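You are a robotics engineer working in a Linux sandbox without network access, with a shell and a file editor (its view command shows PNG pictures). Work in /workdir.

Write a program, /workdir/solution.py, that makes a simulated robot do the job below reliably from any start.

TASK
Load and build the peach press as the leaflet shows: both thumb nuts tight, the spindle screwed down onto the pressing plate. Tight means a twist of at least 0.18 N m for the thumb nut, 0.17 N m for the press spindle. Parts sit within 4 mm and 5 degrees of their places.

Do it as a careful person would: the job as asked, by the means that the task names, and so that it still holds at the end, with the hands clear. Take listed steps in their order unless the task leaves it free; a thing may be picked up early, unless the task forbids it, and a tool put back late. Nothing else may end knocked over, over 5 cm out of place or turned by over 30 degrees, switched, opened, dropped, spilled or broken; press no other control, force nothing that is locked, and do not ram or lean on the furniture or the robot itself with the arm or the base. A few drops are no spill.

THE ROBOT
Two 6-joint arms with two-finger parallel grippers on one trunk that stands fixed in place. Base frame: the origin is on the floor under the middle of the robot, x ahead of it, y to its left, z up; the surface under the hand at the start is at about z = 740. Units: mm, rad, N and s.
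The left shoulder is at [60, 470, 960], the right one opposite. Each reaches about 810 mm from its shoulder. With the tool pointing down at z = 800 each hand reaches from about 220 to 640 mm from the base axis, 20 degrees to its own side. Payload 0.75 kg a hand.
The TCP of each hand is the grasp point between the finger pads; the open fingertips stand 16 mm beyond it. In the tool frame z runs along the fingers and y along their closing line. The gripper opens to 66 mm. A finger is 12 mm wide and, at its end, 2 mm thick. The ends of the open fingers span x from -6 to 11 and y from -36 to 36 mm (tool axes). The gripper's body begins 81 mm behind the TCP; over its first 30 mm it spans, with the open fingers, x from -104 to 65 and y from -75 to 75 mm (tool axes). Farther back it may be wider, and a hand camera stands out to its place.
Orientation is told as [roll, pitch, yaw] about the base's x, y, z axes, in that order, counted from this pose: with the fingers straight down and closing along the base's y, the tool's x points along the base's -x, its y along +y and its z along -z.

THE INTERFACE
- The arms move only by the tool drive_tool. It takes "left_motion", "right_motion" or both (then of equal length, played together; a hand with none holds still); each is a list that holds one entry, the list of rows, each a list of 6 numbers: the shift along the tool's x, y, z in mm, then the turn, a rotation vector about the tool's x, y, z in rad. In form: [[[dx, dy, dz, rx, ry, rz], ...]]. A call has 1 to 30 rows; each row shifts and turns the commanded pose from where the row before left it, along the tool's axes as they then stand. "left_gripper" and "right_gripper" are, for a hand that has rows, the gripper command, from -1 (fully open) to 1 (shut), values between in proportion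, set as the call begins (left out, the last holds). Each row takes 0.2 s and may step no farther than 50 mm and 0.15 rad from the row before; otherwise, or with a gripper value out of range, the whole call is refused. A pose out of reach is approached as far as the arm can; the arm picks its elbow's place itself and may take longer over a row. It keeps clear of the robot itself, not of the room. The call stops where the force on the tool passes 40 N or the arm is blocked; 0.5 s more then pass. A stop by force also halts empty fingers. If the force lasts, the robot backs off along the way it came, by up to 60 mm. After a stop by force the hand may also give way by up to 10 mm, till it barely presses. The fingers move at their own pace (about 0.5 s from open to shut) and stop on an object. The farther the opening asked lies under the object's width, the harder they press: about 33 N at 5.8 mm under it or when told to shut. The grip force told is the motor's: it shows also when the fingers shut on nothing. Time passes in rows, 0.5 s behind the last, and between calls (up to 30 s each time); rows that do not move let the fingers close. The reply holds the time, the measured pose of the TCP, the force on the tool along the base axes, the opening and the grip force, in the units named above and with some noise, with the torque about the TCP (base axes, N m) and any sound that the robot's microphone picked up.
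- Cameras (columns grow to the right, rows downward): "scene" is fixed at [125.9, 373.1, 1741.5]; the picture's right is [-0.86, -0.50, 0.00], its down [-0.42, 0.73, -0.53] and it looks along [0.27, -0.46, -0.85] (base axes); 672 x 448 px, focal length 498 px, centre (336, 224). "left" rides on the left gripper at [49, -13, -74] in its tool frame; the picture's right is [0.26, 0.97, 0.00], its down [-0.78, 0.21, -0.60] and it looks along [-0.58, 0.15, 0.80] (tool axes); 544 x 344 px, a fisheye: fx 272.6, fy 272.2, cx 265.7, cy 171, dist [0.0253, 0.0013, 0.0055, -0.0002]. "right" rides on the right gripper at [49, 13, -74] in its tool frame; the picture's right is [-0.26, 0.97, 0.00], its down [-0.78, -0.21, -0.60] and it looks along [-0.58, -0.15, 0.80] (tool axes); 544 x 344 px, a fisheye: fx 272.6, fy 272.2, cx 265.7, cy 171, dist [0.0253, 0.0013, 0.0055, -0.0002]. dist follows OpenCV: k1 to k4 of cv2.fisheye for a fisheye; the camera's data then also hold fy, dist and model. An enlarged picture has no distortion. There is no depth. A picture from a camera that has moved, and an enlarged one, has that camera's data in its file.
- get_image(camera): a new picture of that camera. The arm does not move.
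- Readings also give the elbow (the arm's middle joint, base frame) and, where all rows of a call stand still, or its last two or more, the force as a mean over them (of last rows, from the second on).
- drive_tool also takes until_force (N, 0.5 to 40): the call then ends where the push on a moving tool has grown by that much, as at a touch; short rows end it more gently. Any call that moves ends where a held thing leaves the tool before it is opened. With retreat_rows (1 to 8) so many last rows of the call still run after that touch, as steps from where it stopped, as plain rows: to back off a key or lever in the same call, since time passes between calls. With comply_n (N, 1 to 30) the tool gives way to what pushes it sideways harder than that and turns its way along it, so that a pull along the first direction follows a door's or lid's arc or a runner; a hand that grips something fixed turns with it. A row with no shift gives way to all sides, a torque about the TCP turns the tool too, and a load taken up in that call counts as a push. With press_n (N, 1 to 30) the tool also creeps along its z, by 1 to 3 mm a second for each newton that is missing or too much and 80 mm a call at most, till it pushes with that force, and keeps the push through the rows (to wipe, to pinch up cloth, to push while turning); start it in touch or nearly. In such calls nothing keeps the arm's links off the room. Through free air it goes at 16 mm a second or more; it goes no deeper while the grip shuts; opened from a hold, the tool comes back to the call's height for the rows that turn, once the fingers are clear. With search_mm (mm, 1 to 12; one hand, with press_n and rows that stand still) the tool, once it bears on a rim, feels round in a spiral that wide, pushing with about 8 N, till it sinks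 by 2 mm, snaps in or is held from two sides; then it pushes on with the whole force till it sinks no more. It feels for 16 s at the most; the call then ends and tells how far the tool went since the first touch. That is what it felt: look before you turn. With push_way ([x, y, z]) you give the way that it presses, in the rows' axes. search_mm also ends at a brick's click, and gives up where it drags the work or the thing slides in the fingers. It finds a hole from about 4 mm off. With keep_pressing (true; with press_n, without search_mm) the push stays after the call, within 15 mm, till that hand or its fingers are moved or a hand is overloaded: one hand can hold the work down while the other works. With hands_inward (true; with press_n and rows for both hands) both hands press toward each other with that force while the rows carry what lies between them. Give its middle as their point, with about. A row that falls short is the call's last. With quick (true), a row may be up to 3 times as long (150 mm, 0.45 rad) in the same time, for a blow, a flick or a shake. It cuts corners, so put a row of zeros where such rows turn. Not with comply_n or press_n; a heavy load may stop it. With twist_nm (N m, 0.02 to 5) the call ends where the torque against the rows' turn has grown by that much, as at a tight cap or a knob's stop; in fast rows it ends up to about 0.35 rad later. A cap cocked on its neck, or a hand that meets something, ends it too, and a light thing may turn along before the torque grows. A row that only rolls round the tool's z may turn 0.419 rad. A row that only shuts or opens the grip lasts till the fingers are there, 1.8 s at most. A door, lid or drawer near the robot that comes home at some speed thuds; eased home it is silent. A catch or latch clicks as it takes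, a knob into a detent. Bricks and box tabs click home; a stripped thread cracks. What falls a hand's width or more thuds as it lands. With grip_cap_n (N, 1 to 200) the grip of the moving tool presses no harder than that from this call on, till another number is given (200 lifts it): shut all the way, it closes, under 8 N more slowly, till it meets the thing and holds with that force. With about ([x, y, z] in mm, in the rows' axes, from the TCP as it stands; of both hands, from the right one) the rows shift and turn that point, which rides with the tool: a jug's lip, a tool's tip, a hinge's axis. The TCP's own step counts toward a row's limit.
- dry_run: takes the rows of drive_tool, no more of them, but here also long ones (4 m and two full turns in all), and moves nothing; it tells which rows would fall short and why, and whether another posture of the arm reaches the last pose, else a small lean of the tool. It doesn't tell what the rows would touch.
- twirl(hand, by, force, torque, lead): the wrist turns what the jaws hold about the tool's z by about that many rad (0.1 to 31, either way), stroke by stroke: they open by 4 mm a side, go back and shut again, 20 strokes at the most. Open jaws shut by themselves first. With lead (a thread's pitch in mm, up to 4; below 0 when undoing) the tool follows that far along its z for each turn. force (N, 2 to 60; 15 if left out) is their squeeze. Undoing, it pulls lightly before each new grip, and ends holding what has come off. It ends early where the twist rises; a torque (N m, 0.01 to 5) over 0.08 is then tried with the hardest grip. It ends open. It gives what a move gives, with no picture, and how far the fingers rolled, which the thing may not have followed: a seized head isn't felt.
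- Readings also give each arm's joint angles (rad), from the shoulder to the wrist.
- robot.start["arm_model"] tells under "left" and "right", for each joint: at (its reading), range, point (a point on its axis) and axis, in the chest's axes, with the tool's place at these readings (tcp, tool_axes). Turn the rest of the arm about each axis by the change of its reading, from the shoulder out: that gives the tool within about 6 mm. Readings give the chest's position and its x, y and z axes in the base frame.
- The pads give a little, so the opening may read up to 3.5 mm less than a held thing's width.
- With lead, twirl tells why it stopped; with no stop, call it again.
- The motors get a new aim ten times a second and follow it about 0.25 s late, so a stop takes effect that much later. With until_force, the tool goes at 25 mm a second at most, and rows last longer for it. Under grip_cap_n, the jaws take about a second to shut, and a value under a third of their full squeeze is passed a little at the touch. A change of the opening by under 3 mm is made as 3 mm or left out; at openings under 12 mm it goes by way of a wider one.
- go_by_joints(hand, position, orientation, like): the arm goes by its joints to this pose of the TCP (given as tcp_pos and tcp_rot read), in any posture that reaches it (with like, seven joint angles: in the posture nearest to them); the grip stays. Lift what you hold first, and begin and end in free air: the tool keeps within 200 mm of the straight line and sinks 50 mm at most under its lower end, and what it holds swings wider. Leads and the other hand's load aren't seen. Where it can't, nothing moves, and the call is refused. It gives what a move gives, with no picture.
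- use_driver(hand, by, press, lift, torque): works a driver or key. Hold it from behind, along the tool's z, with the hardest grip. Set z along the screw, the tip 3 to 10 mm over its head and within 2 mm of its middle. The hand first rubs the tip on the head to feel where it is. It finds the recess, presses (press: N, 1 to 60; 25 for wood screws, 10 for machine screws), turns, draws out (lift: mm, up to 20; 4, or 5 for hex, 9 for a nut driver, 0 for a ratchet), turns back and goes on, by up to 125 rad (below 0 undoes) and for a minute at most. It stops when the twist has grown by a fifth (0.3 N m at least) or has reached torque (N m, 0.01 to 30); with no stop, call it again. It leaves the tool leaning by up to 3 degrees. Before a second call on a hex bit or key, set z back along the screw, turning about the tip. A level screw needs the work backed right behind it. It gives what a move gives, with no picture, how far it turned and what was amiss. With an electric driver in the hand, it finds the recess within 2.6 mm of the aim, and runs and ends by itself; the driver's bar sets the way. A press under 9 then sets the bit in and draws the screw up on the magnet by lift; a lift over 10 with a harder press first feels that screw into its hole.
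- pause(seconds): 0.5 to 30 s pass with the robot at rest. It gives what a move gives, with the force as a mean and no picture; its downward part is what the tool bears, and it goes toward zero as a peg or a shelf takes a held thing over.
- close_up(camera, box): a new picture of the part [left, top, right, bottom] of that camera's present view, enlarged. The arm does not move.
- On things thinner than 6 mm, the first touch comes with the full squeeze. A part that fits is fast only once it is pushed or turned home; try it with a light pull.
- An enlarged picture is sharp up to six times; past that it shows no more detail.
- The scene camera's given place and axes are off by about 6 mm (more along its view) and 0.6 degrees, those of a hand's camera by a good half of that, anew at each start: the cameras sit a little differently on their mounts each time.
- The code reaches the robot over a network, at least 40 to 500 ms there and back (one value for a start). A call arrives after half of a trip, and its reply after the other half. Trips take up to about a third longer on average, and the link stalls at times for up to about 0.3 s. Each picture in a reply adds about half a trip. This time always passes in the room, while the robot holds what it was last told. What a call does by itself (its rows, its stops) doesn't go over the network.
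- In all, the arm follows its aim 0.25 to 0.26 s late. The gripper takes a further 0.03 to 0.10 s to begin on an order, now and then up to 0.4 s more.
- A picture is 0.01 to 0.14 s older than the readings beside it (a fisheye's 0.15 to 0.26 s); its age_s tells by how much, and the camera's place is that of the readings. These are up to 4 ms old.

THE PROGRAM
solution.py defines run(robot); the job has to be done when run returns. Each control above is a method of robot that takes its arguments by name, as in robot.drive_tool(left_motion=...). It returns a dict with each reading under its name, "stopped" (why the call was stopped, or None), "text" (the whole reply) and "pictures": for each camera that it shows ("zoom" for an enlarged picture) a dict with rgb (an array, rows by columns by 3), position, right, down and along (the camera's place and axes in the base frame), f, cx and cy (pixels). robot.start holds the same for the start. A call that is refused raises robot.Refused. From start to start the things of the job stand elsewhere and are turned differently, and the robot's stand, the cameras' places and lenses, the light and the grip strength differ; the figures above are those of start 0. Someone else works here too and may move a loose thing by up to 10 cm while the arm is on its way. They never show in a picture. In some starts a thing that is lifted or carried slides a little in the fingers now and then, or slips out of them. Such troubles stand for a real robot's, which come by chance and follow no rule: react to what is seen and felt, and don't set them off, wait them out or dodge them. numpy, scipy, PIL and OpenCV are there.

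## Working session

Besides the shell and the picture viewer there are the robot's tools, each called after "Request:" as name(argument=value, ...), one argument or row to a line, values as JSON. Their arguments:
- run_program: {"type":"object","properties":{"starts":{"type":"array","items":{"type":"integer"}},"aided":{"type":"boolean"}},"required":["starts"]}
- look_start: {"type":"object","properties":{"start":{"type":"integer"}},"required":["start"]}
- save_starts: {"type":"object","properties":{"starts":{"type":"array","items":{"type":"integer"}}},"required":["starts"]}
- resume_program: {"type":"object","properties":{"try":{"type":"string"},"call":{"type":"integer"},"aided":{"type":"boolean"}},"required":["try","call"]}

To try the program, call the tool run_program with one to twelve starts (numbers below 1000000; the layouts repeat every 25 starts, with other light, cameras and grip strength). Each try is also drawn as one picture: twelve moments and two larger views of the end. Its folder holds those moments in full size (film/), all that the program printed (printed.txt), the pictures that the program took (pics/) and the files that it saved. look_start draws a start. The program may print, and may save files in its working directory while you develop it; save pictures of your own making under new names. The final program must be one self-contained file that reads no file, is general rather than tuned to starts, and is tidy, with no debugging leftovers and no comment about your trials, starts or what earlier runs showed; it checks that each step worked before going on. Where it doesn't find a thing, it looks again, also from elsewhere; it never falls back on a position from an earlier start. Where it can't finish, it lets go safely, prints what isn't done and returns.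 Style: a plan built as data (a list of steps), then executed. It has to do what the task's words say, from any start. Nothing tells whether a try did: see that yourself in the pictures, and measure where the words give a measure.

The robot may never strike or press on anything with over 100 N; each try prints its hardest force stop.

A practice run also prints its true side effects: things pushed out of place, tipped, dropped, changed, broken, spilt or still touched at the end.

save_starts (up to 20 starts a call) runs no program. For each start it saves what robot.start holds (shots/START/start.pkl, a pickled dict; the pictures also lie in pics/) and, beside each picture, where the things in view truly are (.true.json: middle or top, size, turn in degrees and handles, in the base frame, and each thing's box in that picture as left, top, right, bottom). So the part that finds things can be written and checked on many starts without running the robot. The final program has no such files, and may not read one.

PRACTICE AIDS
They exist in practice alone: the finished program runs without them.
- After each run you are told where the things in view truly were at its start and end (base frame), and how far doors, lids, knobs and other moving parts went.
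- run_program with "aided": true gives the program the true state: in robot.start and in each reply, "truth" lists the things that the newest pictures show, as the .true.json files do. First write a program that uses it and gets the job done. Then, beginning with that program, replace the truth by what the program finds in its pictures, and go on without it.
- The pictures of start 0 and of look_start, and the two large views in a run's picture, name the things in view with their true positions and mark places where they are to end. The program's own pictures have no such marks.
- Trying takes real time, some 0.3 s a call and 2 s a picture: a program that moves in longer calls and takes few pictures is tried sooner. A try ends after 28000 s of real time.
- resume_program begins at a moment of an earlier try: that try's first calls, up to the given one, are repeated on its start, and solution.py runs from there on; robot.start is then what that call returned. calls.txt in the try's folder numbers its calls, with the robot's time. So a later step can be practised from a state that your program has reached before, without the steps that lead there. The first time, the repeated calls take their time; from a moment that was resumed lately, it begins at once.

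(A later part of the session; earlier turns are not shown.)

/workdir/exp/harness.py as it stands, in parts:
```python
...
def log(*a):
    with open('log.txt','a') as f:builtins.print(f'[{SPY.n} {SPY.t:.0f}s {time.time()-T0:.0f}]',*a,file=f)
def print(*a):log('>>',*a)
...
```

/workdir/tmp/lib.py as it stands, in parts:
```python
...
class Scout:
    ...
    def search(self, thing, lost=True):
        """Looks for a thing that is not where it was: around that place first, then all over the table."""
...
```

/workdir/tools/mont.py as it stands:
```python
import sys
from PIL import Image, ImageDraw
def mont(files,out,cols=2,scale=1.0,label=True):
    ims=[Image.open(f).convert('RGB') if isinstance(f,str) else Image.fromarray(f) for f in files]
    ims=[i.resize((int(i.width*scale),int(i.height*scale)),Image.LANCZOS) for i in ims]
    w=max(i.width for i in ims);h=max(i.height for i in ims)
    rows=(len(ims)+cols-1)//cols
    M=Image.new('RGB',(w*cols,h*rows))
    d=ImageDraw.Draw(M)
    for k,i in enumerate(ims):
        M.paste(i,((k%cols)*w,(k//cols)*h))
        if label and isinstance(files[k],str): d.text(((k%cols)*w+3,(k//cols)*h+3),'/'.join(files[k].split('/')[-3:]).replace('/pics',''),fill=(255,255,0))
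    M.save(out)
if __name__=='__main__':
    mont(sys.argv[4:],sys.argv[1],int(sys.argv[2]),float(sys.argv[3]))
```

Request:
run_program(
  starts=[11,12,13,14,15,16,17,19],
  aided=true,
)

```text
start 11: the program ran to its end; ended at 2300 s after 1407 calls; force stops 0; side effects: none; picture: runs/049_start11/film.png
truly, at the start (base frame, mm): press base middle [572.0, -145.0, 811.0], turned -104.0 degrees; juice pan middle [411.0, 76.0, 753.0], turned -161.0 degrees; drain plate middle [568.0, 116.0, 764.0], turned -104.0 degrees; press sleeve middle [503.0, 360.0, 773.0], turned -75.0 degrees; peach ring middle [378.0, -381.0, 752.0], turned -98.0 degrees; divider plate middle [589.0, 199.0, 762.0], turned -104.0 degrees; peach ring middle [368.0, -456.0, 752.0], turned -98.0 degrees; pressing plate middle [547.0, 34.0, 779.0], turned -104.0 degrees; cross bar middle [399.0, -272.0, 753.0], turned -77.0 degrees; thumb nut middle [433.0, -92.0, 748.0], turned -147.0 degrees; thumb nut middle [361.0, -571.0, 748.0], turned 7.0 degrees; press spindle middle [457.0, -575.0, 756.0], turned -48.0 degrees; fruit dish middle [373.0, -419.0, 744.0], turned -98.0 degrees; spindle rest middle [557.0, -410.0, 760.0], turned -90.0 degrees; plate board middle [568.0, 116.0, 750.0], turned -104.0 degrees
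truly, at the end (base frame, mm): press base middle [352.0, -141.0, 811.0], turned 180.0 degrees; juice pan middle [351.0, -141.0, 765.0], turned -137.0 degrees; drain plate middle [350.0, -141.0, 760.0], turned -134.0 degrees; press sleeve middle [350.0, -141.0, 789.0], turned -32.0 degrees; peach ring middle [351.0, -141.0, 793.0], turned -116.0 degrees; divider plate middle [349.0, -141.0, 782.0], turned -120.0 degrees; peach ring middle [349.0, -141.0, 772.0], turned -22.0 degrees; pressing plate middle [351.0, -140.0, 820.0], turned -176.0 degrees; cross bar middle [353.0, -140.0, 863.0], turned 180.0 degrees; thumb nut middle [430.0, -141.0, 879.0], turned -165.0 degrees; thumb nut middle [274.0, -140.0, 879.0], turned 58.0 degrees; press spindle middle [353.0, -140.0, 879.0], turned -101.0 degrees; fruit dish middle [373.0, -419.0, 744.0], turned -98.0 degrees; spindle rest middle [557.0, -410.0, 760.0], turned -90.0 degrees

start 12: the program ran to its end; ended at 1330 s after 921 calls; force stops 0; side effects: none; picture: runs/049_start12/film.png
truly, at the start (base frame, mm): press base middle [308.0, -139.0, 811.0], turned 175.0 degrees; juice pan middle [352.0, 47.0, 753.0], turned -5.0 degrees; drain plate middle [581.0, 259.0, 764.0], turned -89.0 degrees; press sleeve middle [297.0, 332.0, 773.0], turned 2.0 degrees; peach ring middle [385.0, -404.0, 752.0], turned -115.0 degrees; divider plate middle [579.0, 344.0, 762.0], turned -89.0 degrees; peach ring middle [353.0, -473.0, 752.0], turned -115.0 degrees; pressing plate middle [582.0, 174.0, 779.0], turned -89.0 degrees; cross bar middle [306.0, -446.0, 753.0], turned 67.0 degrees; thumb nut middle [542.0, -40.0, 748.0], turned -129.0 degrees; thumb nut middle [618.0, -93.0, 748.0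], turned -64.0 degrees; press spindle middle [589.0, -280.0, 756.0], turned 148.0 degrees; plate board middle [581.0, 259.0, 750.0], turned -89.0 degrees; fruit dish middle [369.0, -438.0, 744.0], turned -115.0 degrees
truly, at the end (base frame, mm): press base middle [308.0, -139.0, 811.0], turned 175.0 degrees; juice pan middle [307.0, -139.0, 765.0], turned 7.0 degrees; drain plate middle [307.0, -139.0, 760.0], turned -94.0 degrees; press sleeve middle [306.0, -139.0, 789.0], turned 108.0 degrees; peach ring middle [305.0, -141.0, 772.0], turned -106.0 degrees; pressing plate middle [305.0, -139.0, 820.0], turned -153.0 degrees; cross bar middle [308.0, -139.0, 863.0], turned -5.0 degrees; thumb nut middle [386.0, -146.0, 879.0], turned -172.0 degrees; thumb nut middle [230.0, -133.0, 879.0], turned 107.0 degrees; press spindle middle [308.0, -139.0, 879.0], turned -94.0 degrees; fruit dish middle [369.0, -438.0, 744.0], turned -115.0 degrees; spindle rest middle [507.0, -360.0, 760.0], turned -90.0 degrees

start 13: the program ran to its end; ended at 1448 s after 1027 calls; force stops 0; side effects: none; picture: runs/049_start13/film.png
truly, at the start (base frame, mm): press base middle [402.0, 21.0, 811.0], turned -167.0 degrees; juice pan middle [375.0, 265.0, 753.0], turned 115.0 degrees; drain plate middle [579.0, 219.0, 764.0], turned -86.0 degrees; press sleeve middle [381.0, 401.0, 773.0], turned -90.0 degrees; peach ring middle [306.0, -286.0, 752.0], turned -95.0 degrees; divider plate middle [574.0, 304.0, 762.0], turned -86.0 degrees; peach ring middle [300.0, -362.0, 752.0], turned -95.0 degrees; pressing plate middle [585.0, 135.0, 779.0], turned -86.0 degrees; cross bar middle [624.0, -294.0, 758.0], turned 159.0 degrees; thumb nut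 middle [508.0, -108.0, 748.0], turned 40.0 degrees; thumb nut middle [461.0, -290.0, 748.0], turned -56.0 degrees; press spindle middle [308.0, -488.0, 756.0], turned -32.0 degrees; plate board middle [579.0, 219.0, 750.0], turned -86.0 degrees; fruit dish middle [303.0, -324.0, 744.0], turned -95.0 degrees
truly, at the end (base frame, mm): press base middle [355.0, -70.0, 811.0], turned 163.0 degrees; juice pan middle [355.0, -69.0, 765.0], turned 177.0 degrees; drain plate middle [355.0, -70.0, 760.0], turned -43.0 degrees; press sleeve middle [357.0, -71.0, 789.0], turned 76.0 degrees; peach ring middle [355.0, -69.0, 772.0], turned -128.0 degrees; divider plate middle [357.0, -69.0, 782.0], turned -86.0 degrees; pressing plate middle [357.0, -70.0, 820.0], turned -159.0 degrees; cross bar middle [355.0, -70.0, 863.0], turned -17.0 degrees; thumb nut middle [430.0, -93.0, 879.0], turned -20.0 degrees; thumb nut middle [280.0, -47.0, 879.0], turned -40.0 degrees; press spindle middle [355.0, -70.0, 879.0], turned -80.0 degrees; fruit dish middle [303.0, -324.0, 744.0], turned -95.0 degrees; spindle rest middle [603.0, -241.0, 760.0], turned -84.0 degrees

start 14: the program ran to its end; ended at 1725 s after 1101 calls; force stops 0; side effects: none; picture: runs/049_start14/film.png
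truly, at the start (base frame, mm): press base middle [551.0, -25.0, 811.0], turned -112.0 degrees; juice pan middle [346.0, 168.0, 753.0], turned 134.0 degrees; drain plate middle [532.0, 307.0, 764.0], turned -93.0 degrees; press sleeve middle [335.0, 333.0, 773.0], turned -101.0 degrees; peach ring middle [337.0, -272.0, 752.0], turned -90.0 degrees; divider plate middle [536.0, 392.0, 762.0], turned -93.0 degrees; peach ring middle [337.0, -348.0, 752.0], turned -90.0 degrees; pressing plate middle [528.0, 223.0, 779.0], turned -93.0 degrees; cross bar middle [435.0, -370.0, 748.0], turned -77.0 degrees; thumb nut middle [322.0, -453.0, 748.0], turned -42.0 degrees; thumb nut middle [253.0, -322.0, 748.0], turned -33.0 degrees; press spindle middle [624.0, -290.0, 771.0], turned 117.0 degrees; fruit dish middle [337.0, -310.0, 744.0], turned -90.0 degrees; spindle rest middle [612.0, -332.0, 760.0], turned -93.0 degrees; plate board middle [532.0, 307.0, 750.0], turned -93.0 degrees
truly, at the end (base frame, mm): press base middle [369.0, -66.0, 811.0], turned -41.0 degrees; juice pan middle [369.0, -66.0, 765.0], turned 153.0 degrees; press sleeve middle [370.0, -65.0, 789.0], turned 99.0 degrees; peach ring middle [368.0, -66.0, 793.0], turned -133.0 degrees; peach ring middle [367.0, -65.0, 772.0], turned -177.0 degrees; pressing plate middle [370.0, -65.0, 820.0], turned -2.0 degrees; cross bar middle [369.0, -67.0, 863.0], turned 139.0 degrees; thumb nut middle [310.0, -15.0, 879.0], turned 70.0 degrees; thumb nut middle [428.0, -117.0, 879.0], turned 18.0 degrees; press spindle middle [369.0, -67.0, 879.0], turned -163.0 degrees; fruit dish middle [337.0, -310.0, 744.0], turned -90.0 degrees; spindle rest middle [612.0, -332.0, 760.0], turned -93.0 degrees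; plate board middle [532.0, 307.0, 750.0], turned -93.0 degrees

start 15: the program ran to its end; ended at 1828 s after 1140 calls; force stops 0; side effects: none; picture: runs/049_start15/film.png
truly, at the start (base frame, mm): press base middle [432.0, -6.0, 811.0], turned -39.0 degrees; juice pan middle [263.0, 205.0, 753.0], turned 179.0 degrees; drain plate middle [448.0, 267.0, 764.0], turned -88.0 degrees; press sleeve middle [308.0, 387.0, 773.0], turned -177.0 degrees; peach ring middle [247.0, -241.0, 752.0], turned -103.0 degrees; divider plate middle [444.0, 352.0, 762.0], turned -88.0 degrees; peach ring middle [229.0, -315.0, 752.0], turned -103.0 degrees; pressing plate middle [451.0, 182.0, 779.0], turned -88.0 degrees; cross bar middle [303.0, -423.0, 748.0], turned 163.0 degrees; thumb nut middle [277.0, -123.0, 748.0], turned 104.0 degrees; thumb nut middle [363.0, -387.0, 748.0], turned 84.0 degrees; press spindle middle [705.0, -362.0, 756.0], turned -14.0 degrees; plate board middle [448.0, 267.0, 750.0], turned -88.0 degrees; fruit dish middle [238.0, -278.0, 744.0], turned -103.0 degrees; leaflet middle [692.0, 65.0, 873.0], turned -84.0 degrees; spindle rest middle [457.0, -310.0, 760.0], turned -90.0 degrees
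truly, at the end (base frame, mm): press base middle [322.0, -31.0, 811.0], turned -12.0 degrees; juice pan middle [321.0, -30.0, 765.0], turned -86.0 degrees; drain plate middle [321.0, -29.0, 760.0], turned 171.0 degrees; press sleeve middle [320.0, -28.0, 789.0], turned -130.0 degrees; peach ring middle [322.0, -30.0, 793.0], turned -116.0 degrees; divider plate middle [321.0, -30.0, 782.0], turned 140.0 degrees; pressing plate middle [319.0, -27.0, 820.0], turned -136.0 degrees; cross bar middle [322.0, -32.0, 863.0], turned 168.0 degrees; thumb nut middle [398.0, -47.0, 879.0], turned -158.0 degrees; thumb nut middle [245.0, -15.0, 879.0], turned 161.0 degrees; press spindle middle [322.0, -32.0, 879.0], turned 22.0 degrees; spindle rest middle [457.0, -310.0, 760.0], turned -90.0 degrees; plate board middle [448.0, 267.0, 750.0], turned -88.0 degrees; fruit dish middle [240.0, -271.0, 744.0], turned -103.0 degrees

start 16: the program ran to its end; ended at 1589 s after 1082 calls; force stops 0; side effects: none; picture: runs/049_start16/film.png
truly, at the start (base frame, mm): press base middle [489.0, -26.0, 811.0], turned 81.0 degrees; juice pan middle [414.0, 207.0, 753.0], turned 25.0 degrees; drain plate middle [598.0, 315.0, 764.0], turned -118.0 degrees; press sleeve middle [397.0, 402.0, 773.0], turned -177.0 degrees; peach ring middle [319.0, -261.0, 752.0], turned -105.0 degrees; divider plate middle [638.0, 391.0, 762.0], turned -118.0 degrees; peach ring middle [300.0, -335.0, 752.0], turned -105.0 degrees; pressing plate middle [559.0, 240.0, 779.0], turned -118.0 degrees; cross bar middle [348.0, -391.0, 752.0], turned 52.0 degrees; thumb nut middle [363.0, -75.0, 748.0], turned -122.0 degrees; thumb nut middle [611.0, 50.0, 748.0], turned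 153.0 degrees; press spindle middle [657.0, -380.0, 756.0], turned 7.0 degrees; fruit dish middle [310.0, -298.0, 744.0], turned -105.0 degrees; plate board middle [598.0, 315.0, 750.0], turned -118.0 degrees; spindle rest middle [557.0, -310.0, 760.0], turned -90.0 degrees
truly, at the end (base frame, mm): press base middle [355.0, -39.0, 811.0], turned 133.0 degrees; juice pan middle [355.0, -40.0, 765.0], turned 26.0 degrees; drain plate middle [355.0, -40.0, 760.0], turned 123.0 degrees; press sleeve middle [354.0, -38.0, 789.0], turned -38.0 degrees; peach ring middle [355.0, -40.0, 793.0], turned -30.0 degrees; divider plate middle [355.0, -40.0, 782.0], turned -150.0 degrees; peach ring middle [354.0, -40.0, 772.0], turned -76.0 degrees; pressing plate middle [355.0, -39.0, 820.0], turned -176.0 degrees; cross bar middle [355.0, -39.0, 863.0], turned -47.0 degrees; thumb nut middle [301.0, 18.0, 879.0], turned -109.0 degrees; thumb nut middle [408.0, -96.0, 879.0], turned 126.0 degrees; press spindle middle [355.0, -39.0, 879.0], turned -179.0 degrees; fruit dish middle [310.0, -298.0, 744.0], turned -105.0 degrees; spindle rest middle [557.0, -310.0, 760.0], turned -90.0 degrees; plate board middle [598.0, 315.0, 750.0], turned -118.0 degrees

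start 17: the program ran to its end; ended at 2104 s after 1453 calls; force stops 0; side effects: none; picture: runs/049_start17/film.png
truly, at the start (base frame, mm): press base middle [543.0, -23.0, 811.0], turned 104.0 degrees; juice pan middle [300.0, 84.0, 753.0], turned -47.0 degrees; drain plate middle [504.0, 235.0, 764.0], turned -93.0 degrees; press sleeve middle [401.0, 383.0, 773.0], turned 174.0 degrees; peach ring middle [268.0, -359.0, 752.0], turned -79.0 degrees; divider plate middle [508.0, 320.0, 762.0], turned -93.0 degrees; peach ring middle [283.0, -433.0, 752.0], turned -79.0 degrees; pressing plate middle [500.0, 150.0, 779.0], turned -93.0 degrees; cross bar middle [513.0, -335.0, 758.0], turned -169.0 degrees; thumb nut middle [309.0, -147.0, 748.0], turned 90.0 degrees; thumb nut middle [375.0, -127.0, 748.0], turned 161.0 degrees; press spindle middle [666.0, -518.0, 756.0], turned -134.0 degrees; fruit dish middle [276.0, -396.0, 744.0], turned -79.0 degrees; spindle rest middle [434.0, -400.0, 760.0], turned -100.0 degrees; plate board middle [504.0, 235.0, 750.0], turned -93.0 degrees
truly, at the end (base frame, mm): press base middle [335.0, -137.0, 811.0], turned 36.0 degrees; juice pan middle [335.0, -137.0, 765.0], turned -8.0 degrees; drain plate middle [335.0, -136.0, 760.0], turned 123.0 degrees; press sleeve middle [336.0, -136.0, 789.0], turned -28.0 degrees; peach ring middle [334.0, -138.0, 772.0], turned -72.0 degrees; divider plate middle [335.0, -136.0, 782.0], turned 123.0 degrees; peach ring middle [336.0, -138.0, 793.0], turned -58.0 degrees; pressing plate middle [337.0, -135.0, 820.0], turned 168.0 degrees; cross bar middle [334.0, -138.0, 863.0], turned -144.0 degrees; thumb nut middle [272.0, -183.0, 879.0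], turned 84.0 degrees; thumb nut middle [398.0, -91.0, 879.0], turned 155.0 degrees; press spindle middle [334.0, -138.0, 879.0], turned 161.0 degrees; spindle rest middle [434.0, -400.0, 760.0], turned -100.0 degrees; fruit dish middle [276.0, -396.0, 744.0], turned -79.0 degrees; plate board middle [504.0, 235.0, 750.0], turned -93.0 degrees

start 19: the program ran to its end; ended at 1497 s after 849 calls; force stops 0; side effects: pp nut on the floor; picture: runs/049_start19/film.png
truly, at the start (base frame, mm): press base middle [406.0, 2.0, 811.0], turned -37.0 degrees; juice pan middle [372.0, 234.0, 753.0], turned -98.0 degrees; drain plate middle [582.0, 307.0, 764.0], turned -69.0 degrees; press sleeve middle [339.0, 391.0, 773.0], turned -137.0 degrees; peach ring middle [401.0, -172.0, 752.0], turned -86.0 degrees; divider plate middle [551.0, 386.0, 762.0], turned -69.0 degrees; peach ring middle [406.0, -248.0, 752.0], turned -86.0 degrees; pressing plate middle [612.0, 227.0, 779.0], turned -69.0 degrees; cross bar middle [658.0, -95.0, 748.0], turned 119.0 degrees; thumb nut middle [627.0, -174.0, 748.0], turned 70.0 degrees; thumb nut middle [446.0, -343.0, 748.0], turned 50.0 degrees; press spindle middle [741.0, -304.0, 756.0], turned -42.0 degrees; fruit dish middle [404.0, -210.0, 744.0], turned -86.0 degrees; spindle rest middle [544.0, -289.0, 760.0], turned -100.0 degrees
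truly, at the end (base frame, mm): press base middle [348.0, 117.0, 811.0], turned -59.0 degrees; juice pan middle [348.0, 117.0, 765.0], turned -112.0 degrees; drain plate middle [349.0, 117.0, 760.0], turned 126.0 degrees; press sleeve middle [347.0, 118.0, 789.0], turned -133.0 degrees; peach ring middle [348.0, 116.0, 793.0], turned 169.0 degrees; divider plate middle [348.0, 117.0, 782.0], turned 114.0 degrees; peach ring middle [348.0, 117.0, 772.0], turned 170.0 degrees; pressing plate middle [347.0, 118.0, 820.0], turned 110.0 degrees; cross bar middle [348.0, 116.0, 863.0], turned -59.0 degrees; thumb nut middle [611.0, -182.0, 748.0], turned 65.0 degrees; thumb nut middle [667.0, 622.0, 14.0], turned 76.0 degrees; press spindle middle [741.0, -304.0, 756.0], turned -42.0 degrees; spindle rest middle [544.0, -289.0, 760.0], turned -100.0 degrees; fruit dish middle [406.0, -207.0, 744.0], turned -87.0 degrees; plate board middle [582.0, 307.0, 750.0], turned -69.0 degrees
FAILED 10 Trouble('the first thumb nut is nowhere to be seen')
```

```bash
cd /workdir; rm -rf tmp/src_049; cp -r src tmp/src_049; for s in 11 12 13 14 15 16 17 19; do echo "== $s"; grep -E ">>|!!" runs/049_start$s/log.txt | grep -v "twist has\|torque against\|twist_nm\|the twist" | cut -c1-150; done
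```

```text
== 11
[467 805s 700] >> press sleeve: it does not go down, trying again
[494 840s 748] >> press sleeve: it does not go down, trying again
[525 877s 791] >> press sleeve: it does not go down, trying again
[564 925s 851] >> press sleeve: it does not sit well, taking it up again
[698 1134s 1072] >> cross bar: it does not go down, trying again
[700 1139s 1085] !! drive_tool ['stopped in row 4 (right hand): the held thing left the tool; the commanded pose is now the measured one']
[700 1139s 1085] >> cross bar: the cross bar slipped out of the fingers
[702 1141s 1087] >> cross bar: looking for it again
[898 1473s 1540] !! drive_tool ['stopped in row 11 (right hand): the torque grew by the amount asked; the commanded pose is now the measured one']
[944 1532s 1681] !! drive_tool ['stopped in row 7 (right hand): the torque grew by the amount asked; the commanded pose is now the measured one']
[990 1588s 1804] !! drive_tool ['stopped in row 7 (right hand): the torque grew by the amount asked; the commanded pose is now the measured one']
[1035 1646s 1939] !! drive_tool ['stopped in row 12 (right hand): the torque grew by the amount asked; the commanded pose is now the measured one']
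[1043 1658s 1962] >> first thumb nut: tight at 0.22 N m
[1189 1927s 2361] !! drive_tool ['stopped in row 3 (right hand): the torque grew by the amount asked; the commanded pose is now the measured one']
[1221 1965s 2421] >> second thumb nut: tight at 0.40 N m
[1368 2247s 2858] !! drive_tool ['stopped in row 5 (right hand): the torque grew by the amount asked; the commanded pose is now the measured one']
[1404 2292s 2967] >> press spindle: tight at 0.37 N m
== 12
[553 771s 995] !! drive_tool ['stopped in row 10 (right hand): the torque grew by the amount asked; the commanded pose is now the measured one']
[575 793s 1033] >> first thumb nut: tight at 0.36 N m
[691 996s 1387] !! drive_tool ['stopped in row 8 (right hand): the torque grew by the amount asked; the commanded pose is now the measured one']
[720 1025s 1436] >> second thumb nut: tight at 0.38 N m
[755 1076s 1482] >> press spindle: it does not sit well, taking it up again
[880 1286s 1830] !! drive_tool ['stopped in row 30 (right hand): the torque grew by the amount asked; the commanded pose is now the measured one']
[918 1323s 1898] >> press spindle: tight at 0.41 N m
== 13
[659 938s 1074] !! drive_tool ['stopped in row 10 (right hand): the torque grew by the amount asked; the commanded pose is now the measured one']
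[702 978s 1163] >> first thumb nut: tight at 0.35 N m
[826 1162s 1443] !! drive_tool ['stopped in row 8 (right hand): the torque grew by the amount asked; the commanded pose is now the measured one']
[866 1199s 1515] >> second thumb nut: tight at 0.38 N m
[993 1410s 1840] !! drive_tool ['stopped in row 6 (right hand): the torque grew by the amount asked; the commanded pose is now the measured one']
[1024 1440s 1889] >> press spindle: tight at 0.40 N m
== 14
[115 236s 296] >> juice pan: looking for it again
[619 993s 1125] !! drive_tool ['stopped in row 4 (right hand): the torque grew by the amount asked; the commanded pose is now the measured one']
[674 1057s 1259] !! drive_tool ['stopped in row 29 (right hand): the torque grew by the amount asked; the commanded pose is now the measured one']
[715 1102s 1363] >> first thumb nut: tight at 0.36 N m
[876 1363s 1773] !! drive_tool ['stopped in row 6 (right hand): the torque grew by the amount asked; the commanded pose is now the measured one']
[922 1412s 1868] >> second thumb nut: tight at 0.31 N m
[1060 1674s 2283] !! drive_tool ['stopped in row 30 (right hand): the torque grew by the amount asked; the commanded pose is now the measured one']
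[1098 1718s 2368] >> press spindle: tight at 0.36 N m
== 15
[576 948s 1153] !! drive_tool ['stopped in row 6 (left hand): the torque grew by the amount asked; the commanded pose is now the measured one']
[602 980s 1203] >> first thumb nut: tight at 0.37 N m
[724 1210s 1571] !! drive_tool ['stopped in row 11 (right hand): the torque grew by the amount asked; the commanded pose is now the measured one']
[772 1268s 1712] !! drive_tool ['stopped in row 7 (right hand): the torque grew by the amount asked; the commanded pose is now the measured one']
[815 1321s 1832] !! drive_tool ['stopped in row 12 (right hand): the torque grew by the amount asked; the commanded pose is now the measured one']
[859 1373s 1967] !! drive_tool ['stopped in row 7 (right hand): the torque grew by the amount asked; the commanded pose is now the measured one']
[898 1416s 2072] >> second thumb nut: tight at 0.26 N m
[919 1451s 2092] >> press spindle: no hold, trying again
[1068 1734s 2527] !! drive_tool ['stopped in row 6 (right hand): the torque grew by the amount asked; the commanded pose is now the measured one']
[1113 1790s 2661] !! drive_tool ['stopped in row 13 (right hand): the torque grew by the amount asked; the commanded pose is now the measured one']
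[1137 1820s 2707] >> press spindle: tight at 0.36 N m
== 16
[345 531s 521] >> second peach ring: it does not sit well, taking it up again
[360 548s 532] >> second peach ring: no hold, trying again
[671 970s 1084] !! drive_tool ['stopped in row 14 (right hand): the torque grew by the amount asked; the commanded pose is now the measured one']
[701 1001s 1128] >> first thumb nut: tight at 0.38 N m
[841 1233s 1491] !! drive_tool ['stopped in row 8 (right hand): the torque grew by the amount asked; the commanded pose is now the measured one']
[873 1266s 1555] >> second thumb nut: tight at 0.38 N m
[922 1332s 1616] >> press spindle: it does not sit well, taking it up again
[1055 1554s 1956] !! drive_tool ['stopped in row 5 (right hand): the torque grew by the amount asked; the commanded pose is now the measured one']
[1079 1581s 1999] >> press spindle: tight at 0.36 N m
== 17
[539 763s 742] >> cross bar: it does not go down, trying again
[690 992s 1164] !! drive_tool ['stopped in row 10 (right hand): the torque grew by the amount asked; the commanded pose is now the measured one']
[736 1039s 1267] !! drive_tool ['stopped in row 7 (right hand): the torque grew by the amount asked; the commanded pose is now the measured one']
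[788 1092s 1389] !! drive_tool ['stopped in row 13 (right hand): the torque grew by the amount asked; the commanded pose is now the measured one']
[837 1139s 1498] !! drive_tool ['stopped in row 7 (right hand): the torque grew by the amount asked; the commanded pose is now the measured one']
[884 1181s 1585] >> first thumb nut: tight at 0.30 N m
[1015 1401s 1924] !! drive_tool ['stopped in row 9 (right hand): the torque grew by the amount asked; the commanded pose is now the measured one']
[1048 1433s 1984] >> second thumb nut: tight at 0.37 N m
[1066 1458s 2000] >> press spindle: no hold, trying again
[1095 1500s 2029] >> press base: looking for it again
[1105 1532s 2068] >> press base: looking for it again
[1114 1564s 2105] >> press base: looking for it again
[1123 1594s 2143] >> press base: looking for it again
[1130 1626s 2178] >> press spindle: the press spindle could not be lined up with its place
[1146 1652s 2202] >> press spindle: looking for it again
[1200 1726s 2292] >> press spindle: it does not sit well, taking it up again
[1247 1786s 2363] >> press spindle: it does not sit well, taking it up again
[1293 1843s 2426] >> press spindle: it does not sit well, taking it up again
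[1429 2072s 2830] !! drive_tool ['stopped in row 4 (right hand): the torque grew by the amount asked; the commanded pose is now the measured one']
[1450 2096s 2861] >> press spindle: tight at 0.36 N m
== 19
[187 365s 371] >> drain plate: no hold, trying again
[502 888s 762] !! drive_tool ['stopped in row 10 (right hand): the held thing left the tool; the commanded pose is now the measured one']
[502 888s 762] >> cross bar: the cross bar slipped out of the fingers
[504 891s 764] >> cross bar: looking for it again
[580 1014s 884] !! drive_tool ['stopped in row 6 (right hand): the held thing left the tool; the commanded pose is now the measured one']
[580 1014s 884] >> first thumb nut: the first thumb nut slipped out of the fingers
[582 1016s 886] >> first thumb nut: looking for it again
[621 1082s 964] >> first thumb nut: it does not go down, trying again
[640 1112s 1002] !! drive_tool ['heard: thud']
[641 1114s 1003] !! drive_tool ['heard: thud, thud, thud, thud']
[644 1117s 1007] >> first thumb nut: it does not sit well, taking it up again
[649 1130s 1015] >> first thumb nut: looking for it again
[743 1297s 1141] >> first thumb nut: the first thumb nut is nowhere to be seen
[745 1305s 1145] >> first thumb nut: looking for it again
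```

```bash
cd /workdir; grep -n -A60 "== 9 " runs/049_start19/log.txt | cut -c1-200 | head -70; grep -h tighten runs/049_start1[1-7]/log.txt | cut -c1-230
```

```text
77:[460 810s 706] == 9 cross bar onto the studs
78-[466 824s 714]   ~ look sleeve(347,118,789,-133,0) pressing(347,118,820,110,0)
79-[466 824s 714]   recheck BAR e0.90 p1.00 s0.86 moved [-0.4 -1.3 -0.9] [-0.5 -0.   0. ] truth [ 7.3 -8.9 -0.9]
80-[467 826s 715]   grip right 0.0 25.8 tilt 40 q [0.67, 0.97, 1.03, -0.6, 0.6, 0.99]
81-[486 862s 745]   recheck BAR e0.88 p1.00 s0.78 moved [-0.4 -1.1 -2.6] [-2.4  0.1  0.1] truth [ 6.2 -7.8 -1.1]
82-[499 881s 755]   grip right 31.6 32.9 tilt 18 q [0.59, 1.09, 0.79, 0.05, 0.96, 1.51]
83-[502 888s 762] !! drive_tool ['stopped in row 10 (right hand): the held thing left the tool; the commanded pose is now the measured one']
84-[502 888s 762] >> cross bar: the cross bar slipped out of the fingers
85-[504 891s 764] >> cross bar: looking for it again
86-[513 904s 773]   examine BAR e0.85 p1.00 s1.00 moved [-1.5 -1.8 -1.1] [ 1.2 -0.2 -3.4] truth [ 7.3 -7.5 -1.1]
87-[513 904s 773]   examine BAR e0.05 p0.47 s0.99 moved [ 3.2 -2.5  1. ] [ 2.1 -0.6 21.3] 
88-[513 904s 774]   examine BAR e0.56 p1.00 s1.00 moved [ 0.2 -4.3  2.8] [-2.2  4.3  1.6] truth [  5.6 -15.6   3. ]
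89-[513 904s 774]   examine BAR e0.11 p0.56 s1.00 moved [ 4.5 -5.4  5.1] [ -5.9 -17.1 -13.6] truth [ 8.6 15.6  2.6]
90-[513 904s 774]   examine BAR e0.78 p1.00 s1.00 moved [-1.9  2.8  4. ] [-10.9   2.7  -7.5] truth [  5.6 -13.    2.7]
91-[513 904s 774]   examine BAR e0.73 p0.88 s1.00 moved [-0.7  0.1  3.3] [10.8 19.4 -0.6] truth [-11.9 -25.3   8.4]
92-[513 904s 774]   examine BAR e0.81 p1.00 s1.00 moved [-1.7  1.9  0.5] [3.2 0.9 3.2] truth [ 7.1 -8.  -0.4]
93-[513 904s 774]   examine BAR e0.10 p0.44 s1.00 moved [-1.5  7.9 -2.1] [ -0.2  13.  -17.8] 
94-[513 904s 775]   examine BAR e0.85 p1.00 s1.00 moved [-0.7 -0.4 -0.4] [-0.6  0.5 -0.3] truth [ 7.3 -7.5 -1.2]
95-[518 915s 782]   recheck BAR e0.87 p1.00 s1.00 moved [-0.7  0.2 -0.7] [0.3 0.  0.1] truth [ 7.6 -8.1 -0.7]
96-[534 938s 793]   grip right 29.4 33.4 tilt 42 q [0.96, 1.01, 1.13, -0.88, 0.98, 1.85]
97-[541 952s 809]   ~ look bar(352,114,914,-58,1)
98-[541 952s 810]   measure_load BAR e0.81 p0.91 s0.83 moved [-0.8  0.5 -0.4] [-0.2  0.   0.1] truth [ 8.7 -4.6 -0.3]
99-[541 952s 810]   measure PRESS e0.71 p0.40 s0.24 moved [ 0.5 -0.3 -1. ] [ 0.2 -0.2 -0.3] truth [ 8.6 -5.6 -0.5]
100-[563 982s 863]   ~ look bar(348,116,863,-59,0)
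101-[563 982s 864]   measure PRESS e0.64 p0.50 s0.45 moved [-1.5 -0.4 -0. ] [-0.1  0.2 -0.1] truth [ 9.1 -6.4  0.5]
102-[563 982s 864]   is_seated BAR e0.91 p1.00 s0.93 moved [-1.6  0.3 -1. ] [-0.3  0.4 -0.1] truth [ 8.4 -3.7 -1. ]
103-[563 982s 864] == 10 first thumb nut, tight
104-[568 995s 873]   recheck NUT e0.73 p1.00 s1.00 moved [-0.1  0.7  0.2] [-0.  0. -0.] truth [ 3.4 -6.7  0.7]
105-[579 1011s 882]   grip right 28.6 32.9 tilt 43 q [0.64, 0.75, 1.71, -0.75, 1.16, 2.49]
106-[580 1014s 884] !! drive_tool ['stopped in row 6 (right hand): the held thing left the tool; the commanded pose is now the measured one']
107-[580 1014s 884] >> first thumb nut: the first thumb nut slipped out of the fingers
108-[582 1016s 886] >> first thumb nut: looking for it again
109-[590 1031s 897]   examine NUT e0.65 p1.00 s1.00 moved [2.  0.7 0.1] [ 1.3 -6.6 -0. ] truth [ 4.8 -6.2  0.5]
110-[590 1031s 897]   examine NUT e0.71 p1.00 s1.00 moved [7.5 2.7 2.1] [ 1.   0.4 -0. ] truth [ 3.4 -6.2  2.6]
111-[590 1031s 897]   examine NUT e0.53 p1.00 s1.00 moved [-0.6 -5.6  2.7] [-20.1   1.6  -0.2] truth [ 5.5 -8.1  4.1]
112-[590 1031s 898]   examine NUT e0.62 p1.00 s1.00 moved [-0.4 -5.  -0.2] [-19.   -0.5   0.3] truth [ 6.6 -6.3  2.3]
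113-[590 1031s 898]   examine NUT e0.19 p0.75 s1.00 moved [-0.1 -2.7  0.4] [-2.3  2.2 -2.6] truth [ -2.1 -16.2   4.6]
114-[590 1031s 898]   examine NUT e0.26 p0.88 s1.00 moved [-1.4  5.4  5. ] [13.7  3.4 -0.3] truth [ 0.6 -7.1 10.3]
115-[590 1031s 898]   examine NUT e0.48 p1.00 s1.00 moved [-1.1 -0.4 -0.2] [-0.3  3.9 -0. ] truth [ 5.3 -6.3  0.7]
116-[590 1031s 898]   examine NUT e0.47 p1.00 s1.00 moved [ 6.9 -2.2 -4.1] [ 1.1 -4.2 -0. ] truth [ 4.1 -6.3  4.6]
117-[590 1031s 898]   examine NUT e0.71 p1.00 s1.00 moved [-0.3  0.7  1.9] [ 0.9  0.  -0.2] truth [ 3.5 -6.2  2.2]
118-[595 1042s 906]   recheck NUT e0.79 p1.00 s1.00 moved [-0.8 -0.2  0.4] [ 0.1  0.1 -0.9] truth [ 3.  -6.4  0.9]
119-[605 1056s 914]   grip right 27.8 32.7 tilt 43 q [0.64, 0.75, 1.72, -0.76, 1.15, 2.5]
120-[609 1066s 925]   measure_load NUT e0.72 p0.01 s0.62 moved [ 0.4 -0.1 -0.8] [-0.1 -0.2 -0. ] truth [10.7 -3.4 -1. ]
121-[609 1066s 925]   measure_load NUT e0.48 p0.80 s0.80 moved [-2.8  7.6 -5.4] [20.9 -5.7  0. ] truth [ 8.7 -9.3 -6.2]
122-[609 1066s 926]   measure PRESS e0.71 p0.33 s0.51 moved [ 0.5  0.7 -0.2] [0.3 0.1 1. ] truth [ 8.8 -6.2  0.3]
123-[621 1082s 964] >> first thumb nut: it does not go down, trying again
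124-[625 1087s 974]   measure_load NUT e0.29 p0.45 s0.66 moved [ 2.3  1.  -0.8] [-2.6  1.  -0. ] truth [ 8.5 -1.8 -1.7]
125-[625 1087s 974]   measure_load NUT e0.47 p0.96 s0.77 moved [-4.7  3.8 -5.9] [20.1 -5.7  0.2] truth [13.  -8.4 -7.3]
126-[625 1087s 975]   measure PRESS e0.72 p0.33 s0.51 moved [ 0.5 -0.5 -0.5] [ 0.3  0.1 -0. ] truth [ 9.  -5.5  0. ]
127-[629 1096s 984]   measure_load NUT e0.50 p1.00 s0.78 moved [1.1 0.2 0.2] [ 0.7  0.9 -0. ] truth [13.7 -7.3 -6. ]
128-[629 1096s 984]   measure_load NUT e0.47 p0.90 s0.80 moved [ 1.4 -3.7  1.3] [-1.4  6.5  0. ] truth [16.2 -4.3 -5.1]
129-[629 1096s 985]   measure PRESS e0.67 p0.40 s0.35 moved [-0.   0.1  0.1] [-0.   0.2 -0. ] truth [ 8.5 -5.6  0.6]
130-[640 1112s 1002] !! drive_tool ['heard: thud']
131-[641 1114s 1003] !! drive_tool ['heard: thud, thud, thud, thud']
132-[644 1117s 1006]   measure PRESS e0.68 p0.50 s0.24 moved [-0.3 -0.1  0.3] [0.  0.1 0.9] truth [ 8.8 -5.8  0.8]
133-[644 1117s 1007]   is_seated NUT e0.25 p0.00 s1.00 moved [4.8 0.6 0.7] [ 0.9 -0.2  0. ] 
134-[644 1117s 1007]   is_seated NUT e0.62 p0.00 s1.00 moved [12.8  6.7  0.6] [11.1 -7.7  0. ] 
135-[644 1117s 1007] >> first thumb nut: it does not sit well, taking it up again
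136-[649 1130s 1015]   recheck NUT e0.20 p0.00 s1.00 moved [-7.7 -1.6  2.3] [2.8 1.7 6. ] 
137-[649 1130s 1015]   recheck NUT e0.21 p0.00 s1.00 moved [-8.8 -0.2  1. ] [7.8 2.8 4.9] 
[936 1518s 1658]   tighten 0.22 31 left 0.6 3/0 4/2 4/2 6/3 19/4 28/4 24/7 21/8 24/9 18/11 16/13 14/15 9/16 12/18 8/19 10/21 -3/23 -7/25 -8/26 -5/28 -2/29 0/31 2/32 10/33 13/34 18/36 24/37 27/38
[982 1574s 1782]   tighten 0.21 31 left 0.9 1/0 5/1 5/2 4/3 22/4 28/5 18/6 20/8 20/9 17/11 16/13 13/15 15/16 14/18 11/19 -2/22 -2/23 -6/25 -1/26 -4/28 -1/29 -2/31 5/32 3/33 11/34 18/36 20/37 24/38
[1029 1632s 1909]   tighten 0.22 31 left 0.7 5/0 3/1 2/3 5/3 25/3 24/5 25/6 26/7 24/10 20/11 23/13 15/14 17/16 14/17 10/19 7/21 9/22 5/25 6/26 3/27 -9/30 -10/31 -5/32 -3/34 -0/35 12/35 17/37 24/38
[1218 1960s 2419]   tighten 0.4 17 left -0.0 2/0 2/1 -1/2 -4/3 23/3 24/4 28/5 28/7 26/9 30/10 34/12 33/12 35/14 45/15
[1401 2287s 2965]   tighten 0.37 26 left -1.1 0/0 0/2 -2/2 -2/3 15/4 15/5 19/7 16/9 16/10 23/11 16/12 17/15 19/16 26/17 22/19 26/20 27/21 29/23 30/24 36/25 29/26 33/29 38/29
[572 789s 1031]   tighten 0.36 14 left -0.6 -2/0 2/1 7/2 2/3 21/3 30/4 32/6 33/7 28/8 40/10 37/12
[717 1021s 1434]   tighten 0.38 17 left -0.9 1/0 -0/1 5/2 4/2 24/3 27/4 27/6 27/7 32/9 30/9 33/11 33/12 38/14 43/15
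[915 1319s 1896]   tighten 0.41 28 left -1.7 -0/0 -0/2 6/2 4/3 20/4 26/4 26/6 27/8 31/9 28/10 27/12 30/13 32/15 35/16 37/18 35/19 38/20 32/22 33/23 37/25 37/26 33/28 33/30 36/31 50/31
[699 974s 1161]   tighten 0.35 31 left -0.2 3/0 2/0 1/2 -0/3 5/4 10/5 10/7 9/8 0/11 4/12 -5/14 -6/15 -5/17 -8/19 -4/19 7/20 18/21 19/23 24/24 26/25 25/27 21/29 29/30 28/31 30/32 36/34 37/35 34/37
[863 1194s 1512]   tighten 0.38 24 left 1.4 4/0 3/1 4/2 6/3 9/4 12/6 11/7 20/8 23/9 25/10 25/12 31/13 31/15 31/16 30/18 33/19 33/21 37/22 37/23 37/24 47/26
[1021 1436s 1887]   tighten 0.4 21 left -0.6 1/0 -2/1 5/2 4/3 26/3 29/4 27/5 29/7 28/8 33/10 36/11 33/13 36/14 36/15 34/17 34/19 34/20 50/21
[662 1037s 1216]   tighten 0.06 31 left 1.3 1/0 6/1 3/2 2/3 5/4 3/5 6/7 4/8 7/10 6/11 4/13 6/15 4/16 10/17 9/19 4/21 6/22 7/24 4/25 3/27 8/28 -3/30 7/31 1/33 5/34 4/36 10/37 3/38
[712 1098s 1360]   tighten 0.36 31 left 0.2 0/0 4/1 1/2 2/3 14/3 25/4 23/6 24/7 24/8 30/9 32/11 34/12 37/14 38/15 37/16 34/18 29/19 33/21 25/23 32/25 21/26 13/29 -2/31 1/32 7/33 9/35 7/37 12/38
[919 1407s 1866]   tighten 0.31 31 left 0.4 -0/0 -5/1 5/2 -0/3 24/4 21/5 21/7 20/8 18/10 17/11 16/13 15/14 9/16 9/18 9/19 8/20 8/23 3/24 -3/26 -3/28 -5/29 8/30 9/31 16/32 30/33 32/34 29/36 33/37
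[1095 1713s 2365]   tighten 0.36 27 left -1.1 -0/0 4/2 4/2 -2/4 28/4 27/5 28/6 24/8 24/10 31/11 25/13 31/14 28/16 35/16 29/18 39/19 34/21 39/22 31/24 36/25 34/27 35/29 35/30 40/32
[599 975s 1201]   tighten 0.37 16 left -0.3 3/0 6/1 2/3 3/3 26/3 25/5 23/6 28/7 28/9 31/10 37/12 40/13 41/14
[765 1256s 1690]   tighten 0.25 31 left 0.2 -1/0 -1/1 5/2 3/3 7/4 4/6 9/7 14/8 16/9 6/11 10/13 12/14 3/16 7/18 12/19 11/20 9/21 16/23 13/25 11/26 20/27 24/29 22/30 27/31 22/32 24/34 28/35 20/38
[811 1310s 1807]   tighten 0.2 31 left 0.4 2/0 7/1 3/2 4/3 25/3 21/5 24/6 25/8 21/10 16/11 14/13 14/14 17/16 13/18 10/20 9/21 -7/24 -2/25 -5/26 0/28 -5/29 -1/30 -3/32 2/34 12/35 10/36 16/37 20/38
[855 1364s 1945]   tighten 0.26 31 left 0.2 6/0 -1/2 -0/3 1/3 29/4 27/4 26/6 23/8 18/9 19/11 16/13 13/15 14/16 15/18 14/19 4/21 -3/23 -9/25 -6/26 -3/27 -5/29 -3/30 1/32 3/34 11/35 9/36 14/37 15/38
[895 1411s 2069]   tighten 0.25 31 left 0.2 4/0 5/1 2/2 8/2 31/2 29/4 28/5 23/7 26/9 22/10 19/12 16/13 20/15 12/16 7/19 -7/21 -2/23 -2/23 0/25 -1/27 -2/28 6/30 -2/31 5/32 2/34 6/35 12/37 8/37
[1108 1779s 2637]   tighten 0.03 31 left -0.1 6/0 2/1 6/3 4/3 5/4 4/6 5/7 6/10 4/10 7/12 1/13 1/16 7/17 7/18 4/19 5/21 5/23 5/25 5/26 4/27 7/29 8/30 6/31 7/33 6/35 8/36 3/38 7/39
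[1134 1815s 2704]   tighten 0.36 14 left -0.8 -0/0 3/1 4/2 3/3 23/3 33/3 38/5 35/7 36/9 36/10 40/11
[698 997s 1125]   tighten 0.38 14 left 1.9 3/0 5/0 2/2 1/3 24/3 35/3 36/5 37/6 34/8 39/9 42/10
[870 1262s 1552]   tighten 0.38 20 left -0.0 5/0 3/1 -0/2 3/3 17/3 27/4 24/6 28/8 24/9 34/10 25/12 35/12 31/15 40/15 35/17 41/18 40/20
[1076 1577s 1996]   tighten 0.36 16 left 0.4 -1/0 2/1 4/1 3/2 21/3 32/4 30/5 32/7 30/8 37/10 35/11 38/13 39/14
[732 1031s 1247]   tighten 0.27 31 left -0.2 -6/0 2/0 0/2 4/3 19/3 27/4 26/6 26/7 23/9 19/11 21/12 16/14 12/15 -6/18 1/19 -4/21 1/22 2/24 1/26 5/26 3/29 3/29 -3/32 3/33 15/34 18/35 22/36 29/37
[781 1078s 1357]   tighten 0.28 31 left -0.1 6/0 -0/1 7/2 -0/4 19/4 30/4 32/6 -3/9 5/10 10/12 16/13 7/15 5/16 10/18 2/20 8/22 13/23 7/24 6/25 10/27 9/28 11/30 15/32 15/32 17/34 20/35 21/37 23/38
[833 1132s 1479]   tighten 0.22 31 left 0.1 1/0 5/1 4/1 5/2 22/3 24/4 26/5 25/7 23/9 21/10 22/11 20/13 20/15 13/16 14/18 -1/21 -8/23 -6/24 2/25 3/26 5/28 -3/30 0/32 3/32 -2/34 3/35 5/37 16/37
[881 1176s 1582]   tighten 0.3 31 left 0.0 -2/0 2/1 4/2 4/3 23/4 29/4 34/5 28/7 23/8 25/11 17/13 17/14 20/15 17/17 17/18 13/20 13/22 10/24 6/25 5/27 1/28 5/30 -1/32 -3/33 -7/36 -4/37 -2/38 4/39
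[1045 1428s 1982]   tighten 0.37 21 left 0.1 4/0 5/1 3/2 4/3 9/4 15/5 22/6 26/7 31/9 31/10 28/11 30/12 42/14 31/16 36/17 37/18 38/20 45/21
[1447 2091s 2859]   tighten 0.36 11 left -1.6 7/0 -4/1 -1/2 1/3 20/4 28/4 33/6 41/6
```

```bash
cd /workdir; cat > tools/stack.py <<'E'
# stack.py RUN... : history of the stack's true offsets from the base, from log.txt
import sys,re,numpy as np
for run in sys.argv[1:]:
    print('==',run);base=None;last={};step=''
    for l in open(f'/workdir/runs/{run}/log.txt'):
        m=re.search(r'== (\d+)',l)
        if m:step=m[1]
        if '~' not in l:continue
        out=[]
        for k,x,y,z,yaw,t in re.findall(r'(\w+)\((-?\d+),(-?\d+),(\d+),(-?\d+),(\d+)\)',l):
            p=np.array([int(x),int(y)])
            if k=='base':
                if base is not None and (p!=base).any():out.append(f'base{(p-base).tolist()}')
                base=p;continue
            if base is None or int(z)>{'pan':766,'drain':761,'ring0':773,'divider':783,'ring1':794,'sleeve':790,'pressing':821,'bar':864}.get(k,0):continue
            d=(p-base).tolist()
            if last.get(k)!=d:out.append(f'{k}{d}'.replace(' ',''))
            last[k]=d
        if out:print(f' {step}@{l[1:].split()[0]}:',*out,end=';')
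    print()
E
python tools/stack.py 049_start1{1,2,3,4,5,6,7,9}; python tools/mont.py tmp/m.png 4 0.75 runs/049_start19/ov0{595,609,625,629,644}.jpg runs/049_start11/ov0{445,469,498}.jpg; ls runs/049_start11/ov0[4-7]*
```

```text
== 049_start11
 3@270: pan[-1,-1]; 3@308: drain[-2,-1]; 4@331: ring1[-7,-2]; 4@334: ring1[-5,0]; 4@352: ring0[-3,0]; 5@397: divider[-2,0]; 6@433: ring1[-2,0]; 7@472: ring1[0,-1] divider[0,1]; 7@500: drain[-1,-1] divider[0,2] ring0[-2,0]; 7@530: ring1[0,0] divider[0,3]; 7@564: drain[-1,0] sleeve[-1,1] divider[0,1]; 7@584: drain[-2,-1] ring1[-3,0] divider[-6,-2] ring0[-3,-1]; 7@612: sleeve[-3,-1] ring1[-1,0] divider[-3,-1]; 8@654: ring1[-1,-1] pressing[-1,0]; 9@740: base[-8, -6] sleeve[-2,-1] pressing[-1,-1]; 9@768: bar[1,0]; 10@808: pressing[-1,0]; 10@995: drain[-1,-1]; 10@1040: base[-4, -6]; 11@1066: drain[-2,-1] sleeve[-2,0] ring1[-1,0]; 12@1331: sleeve[-2,-1]; 12@1361: base[0, -1];
== 049_start12
 3@124: pan[1,-1]; 3@154: pan[0,0] drain[-1,1]; 4@176: ring1[-1,1]; 4@187: ring0[-1,-1]; 5@231: divider[-1,1]; 6@266: ring1[-3,0]; 7@328: drain[-1,0] sleeve[-2,-2] ring0[-2,-1] divider[-3,0] ring1[-4,-2]; 8@368: sleeve[-2,0] pressing[-3,0]; 9@433: bar[0,0]; 12@874: pan[-1,0] ring0[-3,-2] divider[-3,-1];
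== 049_start13
 3@234: pan[0,1]; 3@277: drain[0,1]; 4@303: ring1[-2,0]; 4@313: ring0[0,2]; 5@351: divider[1,0]; 6@397: ring1[-1,1]; 7@451: sleeve[2,0] ring0[0,1] divider[2,1] ring1[0,1]; 8@494: ring1[0,0] pressing[2,0]; 9@537: bar[0,1]; 10@667: drain[0,0]; 11@820: drain[0,1]; 12@951: drain[0,0]; 12@979: bar[0,0]; 12@987: sleeve[2,-1];
== 049_start14
 3@169: pan[-1,0]; 3@210: drain[-1,0]; 4@232: ring1[-3,-2]; 4@250: ring0[-2,-1]; 5@297: divider[0,1]; 6@338: ring1[-1,1] divider[-1,1]; 7@393: drain[-1,1] sleeve[0,2] divider[-1,2] ring0[-2,2]; 8@434: ring1[-1,0] pressing[0,1]; 9@483: bar[0,0]; 10@523: base[-1, 0] divider[0,1]; 10@603: bar[1,-1]; 10@615: bar[1,0]; 10@627: bar[1,-1]; 11@720: bar[0,-1]; 11@753: bar[1,-1]; 11@811: bar[0,-1]; 12@1045: ring0[-2,1];
== 049_start15
 3@157: pan[-1,0]; 3@187: drain[0,1]; 4@211: ring1[0,-1]; 4@221: ring0[-2,0]; 5@265: divider[-1,0]; 6@305: ring1[0,1]; 7@358: sleeve[-1,2] divider[0,0] ring0[-1,0]; 8@409: drain[-1,1] sleeve[-2,2] divider[-1,1] pressing[-2,3]; 9@463: bar[0,-1]; 11@637: base[0, -1] pressing[-2,4]; 11@664: base[0, 1]; 11@715: divider[-1,0]; 11@729: divider[-1,1]; 11@821: pressing[-2,3]; 11@864: pan[0,0] drain[0,1]; 12@904: pan[0,1]; 12@994: pan[-1,1]; 12@1004: pan[-1,0]; 12@1021: drain[-1,1]; 12@1059: base[0, -1]; 12@1073: pressing[-3,4];
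== 049_start16
 3@180: pan[0,0]; 3@224: drain[0,-1]; 4@249: ring1[1,-3]; 4@262: ring0[-1,-1]; 5@311: divider[0,0]; 6@345: ring1[-4,0]; 6@393: ring1[0,-1] divider[1,0]; 7@458: drain[0,0] sleeve[0,0] ring1[-1,-1] divider[0,0] ring0[-1,0]; 8@507: sleeve[-1,1] ring1[0,-1] pressing[0,1]; 9@545: bar[-1,-1]; 10@581: drain[-1,0] sleeve[-2,1]; 10@679: base[-1, 0] sleeve[-1,1] pressing[0,0] bar[0,0]; 11@846: pressing[0,1]; 12@879: pressing[0,0]; 12@1047: pan[0,-1] drain[0,-1] ring0[-1,-1]; 12@1060: divider[0,-1];
== 049_start17
 3@227: pan[0,0]; 3@265: pan[0,1] drain[1,0]; 4@304: ring0[0,-1]; 5@351: ring0[-1,-1] divider[1,1]; 6@389: ring0[0,-1] divider[2,0] ring1[2,-2]; 7@442: sleeve[1,2] ring1[3,-2]; 8@491: drain[0,1] sleeve[2,1] ring0[0,0] divider[1,2] ring1[2,0] pressing[2,2]; 9@569: bar[0,0]; 10@797: ring0[-1,0]; 10@845: ring1[1,0]; 11@889: ring1[2,0]; 11@965: ring1[1,0]; 11@1010: ring1[2,0]; 11@1022: ring1[1,0]; 12@1359: sleeve[1,1]; 12@1408: pan[0,0] divider[0,2]; 12@1420: ring1[1,-1]; 12@1434: ring0[-1,-1] divider[0,1] bar[-1,-1];
== 049_start19
 3@176: pan[0,0]; 3@235: drain[1,0]; 4@272: ring0[0,0]; 5@315: divider[0,1]; 6@358: ring1[0,0]; 7@414: sleeve[-1,0] ring1[0,-1] divider[0,0]; 9@466: sleeve[-1,1] pressing[-1,1]; 9@563: bar[0,-1];
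runs/049_start11/ov0403.jpg
runs/049_start11/ov0418.jpg
runs/049_start11/ov0433.jpg
runs/049_start11/ov0439.jpg
runs/049_start11/ov0453.jpg
runs/049_start11/ov0472.jpg
runs/049_start11/ov0500.jpg
runs/049_start11/ov0530.jpg
runs/049_start11/ov0564.jpg
runs/049_start11/ov0570.jpg
runs/049_start11/ov0584.jpg
runs/049_start11/ov0612.jpg
runs/049_start11/ov0617.jpg
runs/049_start11/ov0638.jpg
runs/049_start11/ov0654.jpg
runs/049_start11/ov0660.jpg
runs/049_start11/ov0682.jpg
runs/049_start11/ov0713.jpg
runs/049_start11/ov0717.jpg
runs/049_start11/ov0737.jpg
runs/049_start11/ov0740.jpg
runs/049_start11/ov0768.jpg
runs/049_start11/ov0773.jpg
runs/049_start11/ov0790.jpgTraceback (most recent call last):
  File "/workdir/tools/mont.py", line 15, in <module>
    mont(sys.argv[4:],sys.argv[1],int(sys.argv[2]),float(sys.argv[3]))
    ~~~~^^^^^^^^^^^^^^^^^^^^^^^^^^^^^^^^^^^^^^^^^^^^^^^^^^^^^^^^^^^^^^
  File "/workdir/tools/mont.py", line 4, in mont
    ims=[Image.open(f).convert('RGB') if isinstance(f,str) else Image.fromarray(f) for f in files]
         ~~~~~~~~~~^^^
    fp = builtins.open(filename, "rb")
FileNotFoundError: [Errno 2] No such file or directory: 'runs/049_start11/ov0445.jpg'
```

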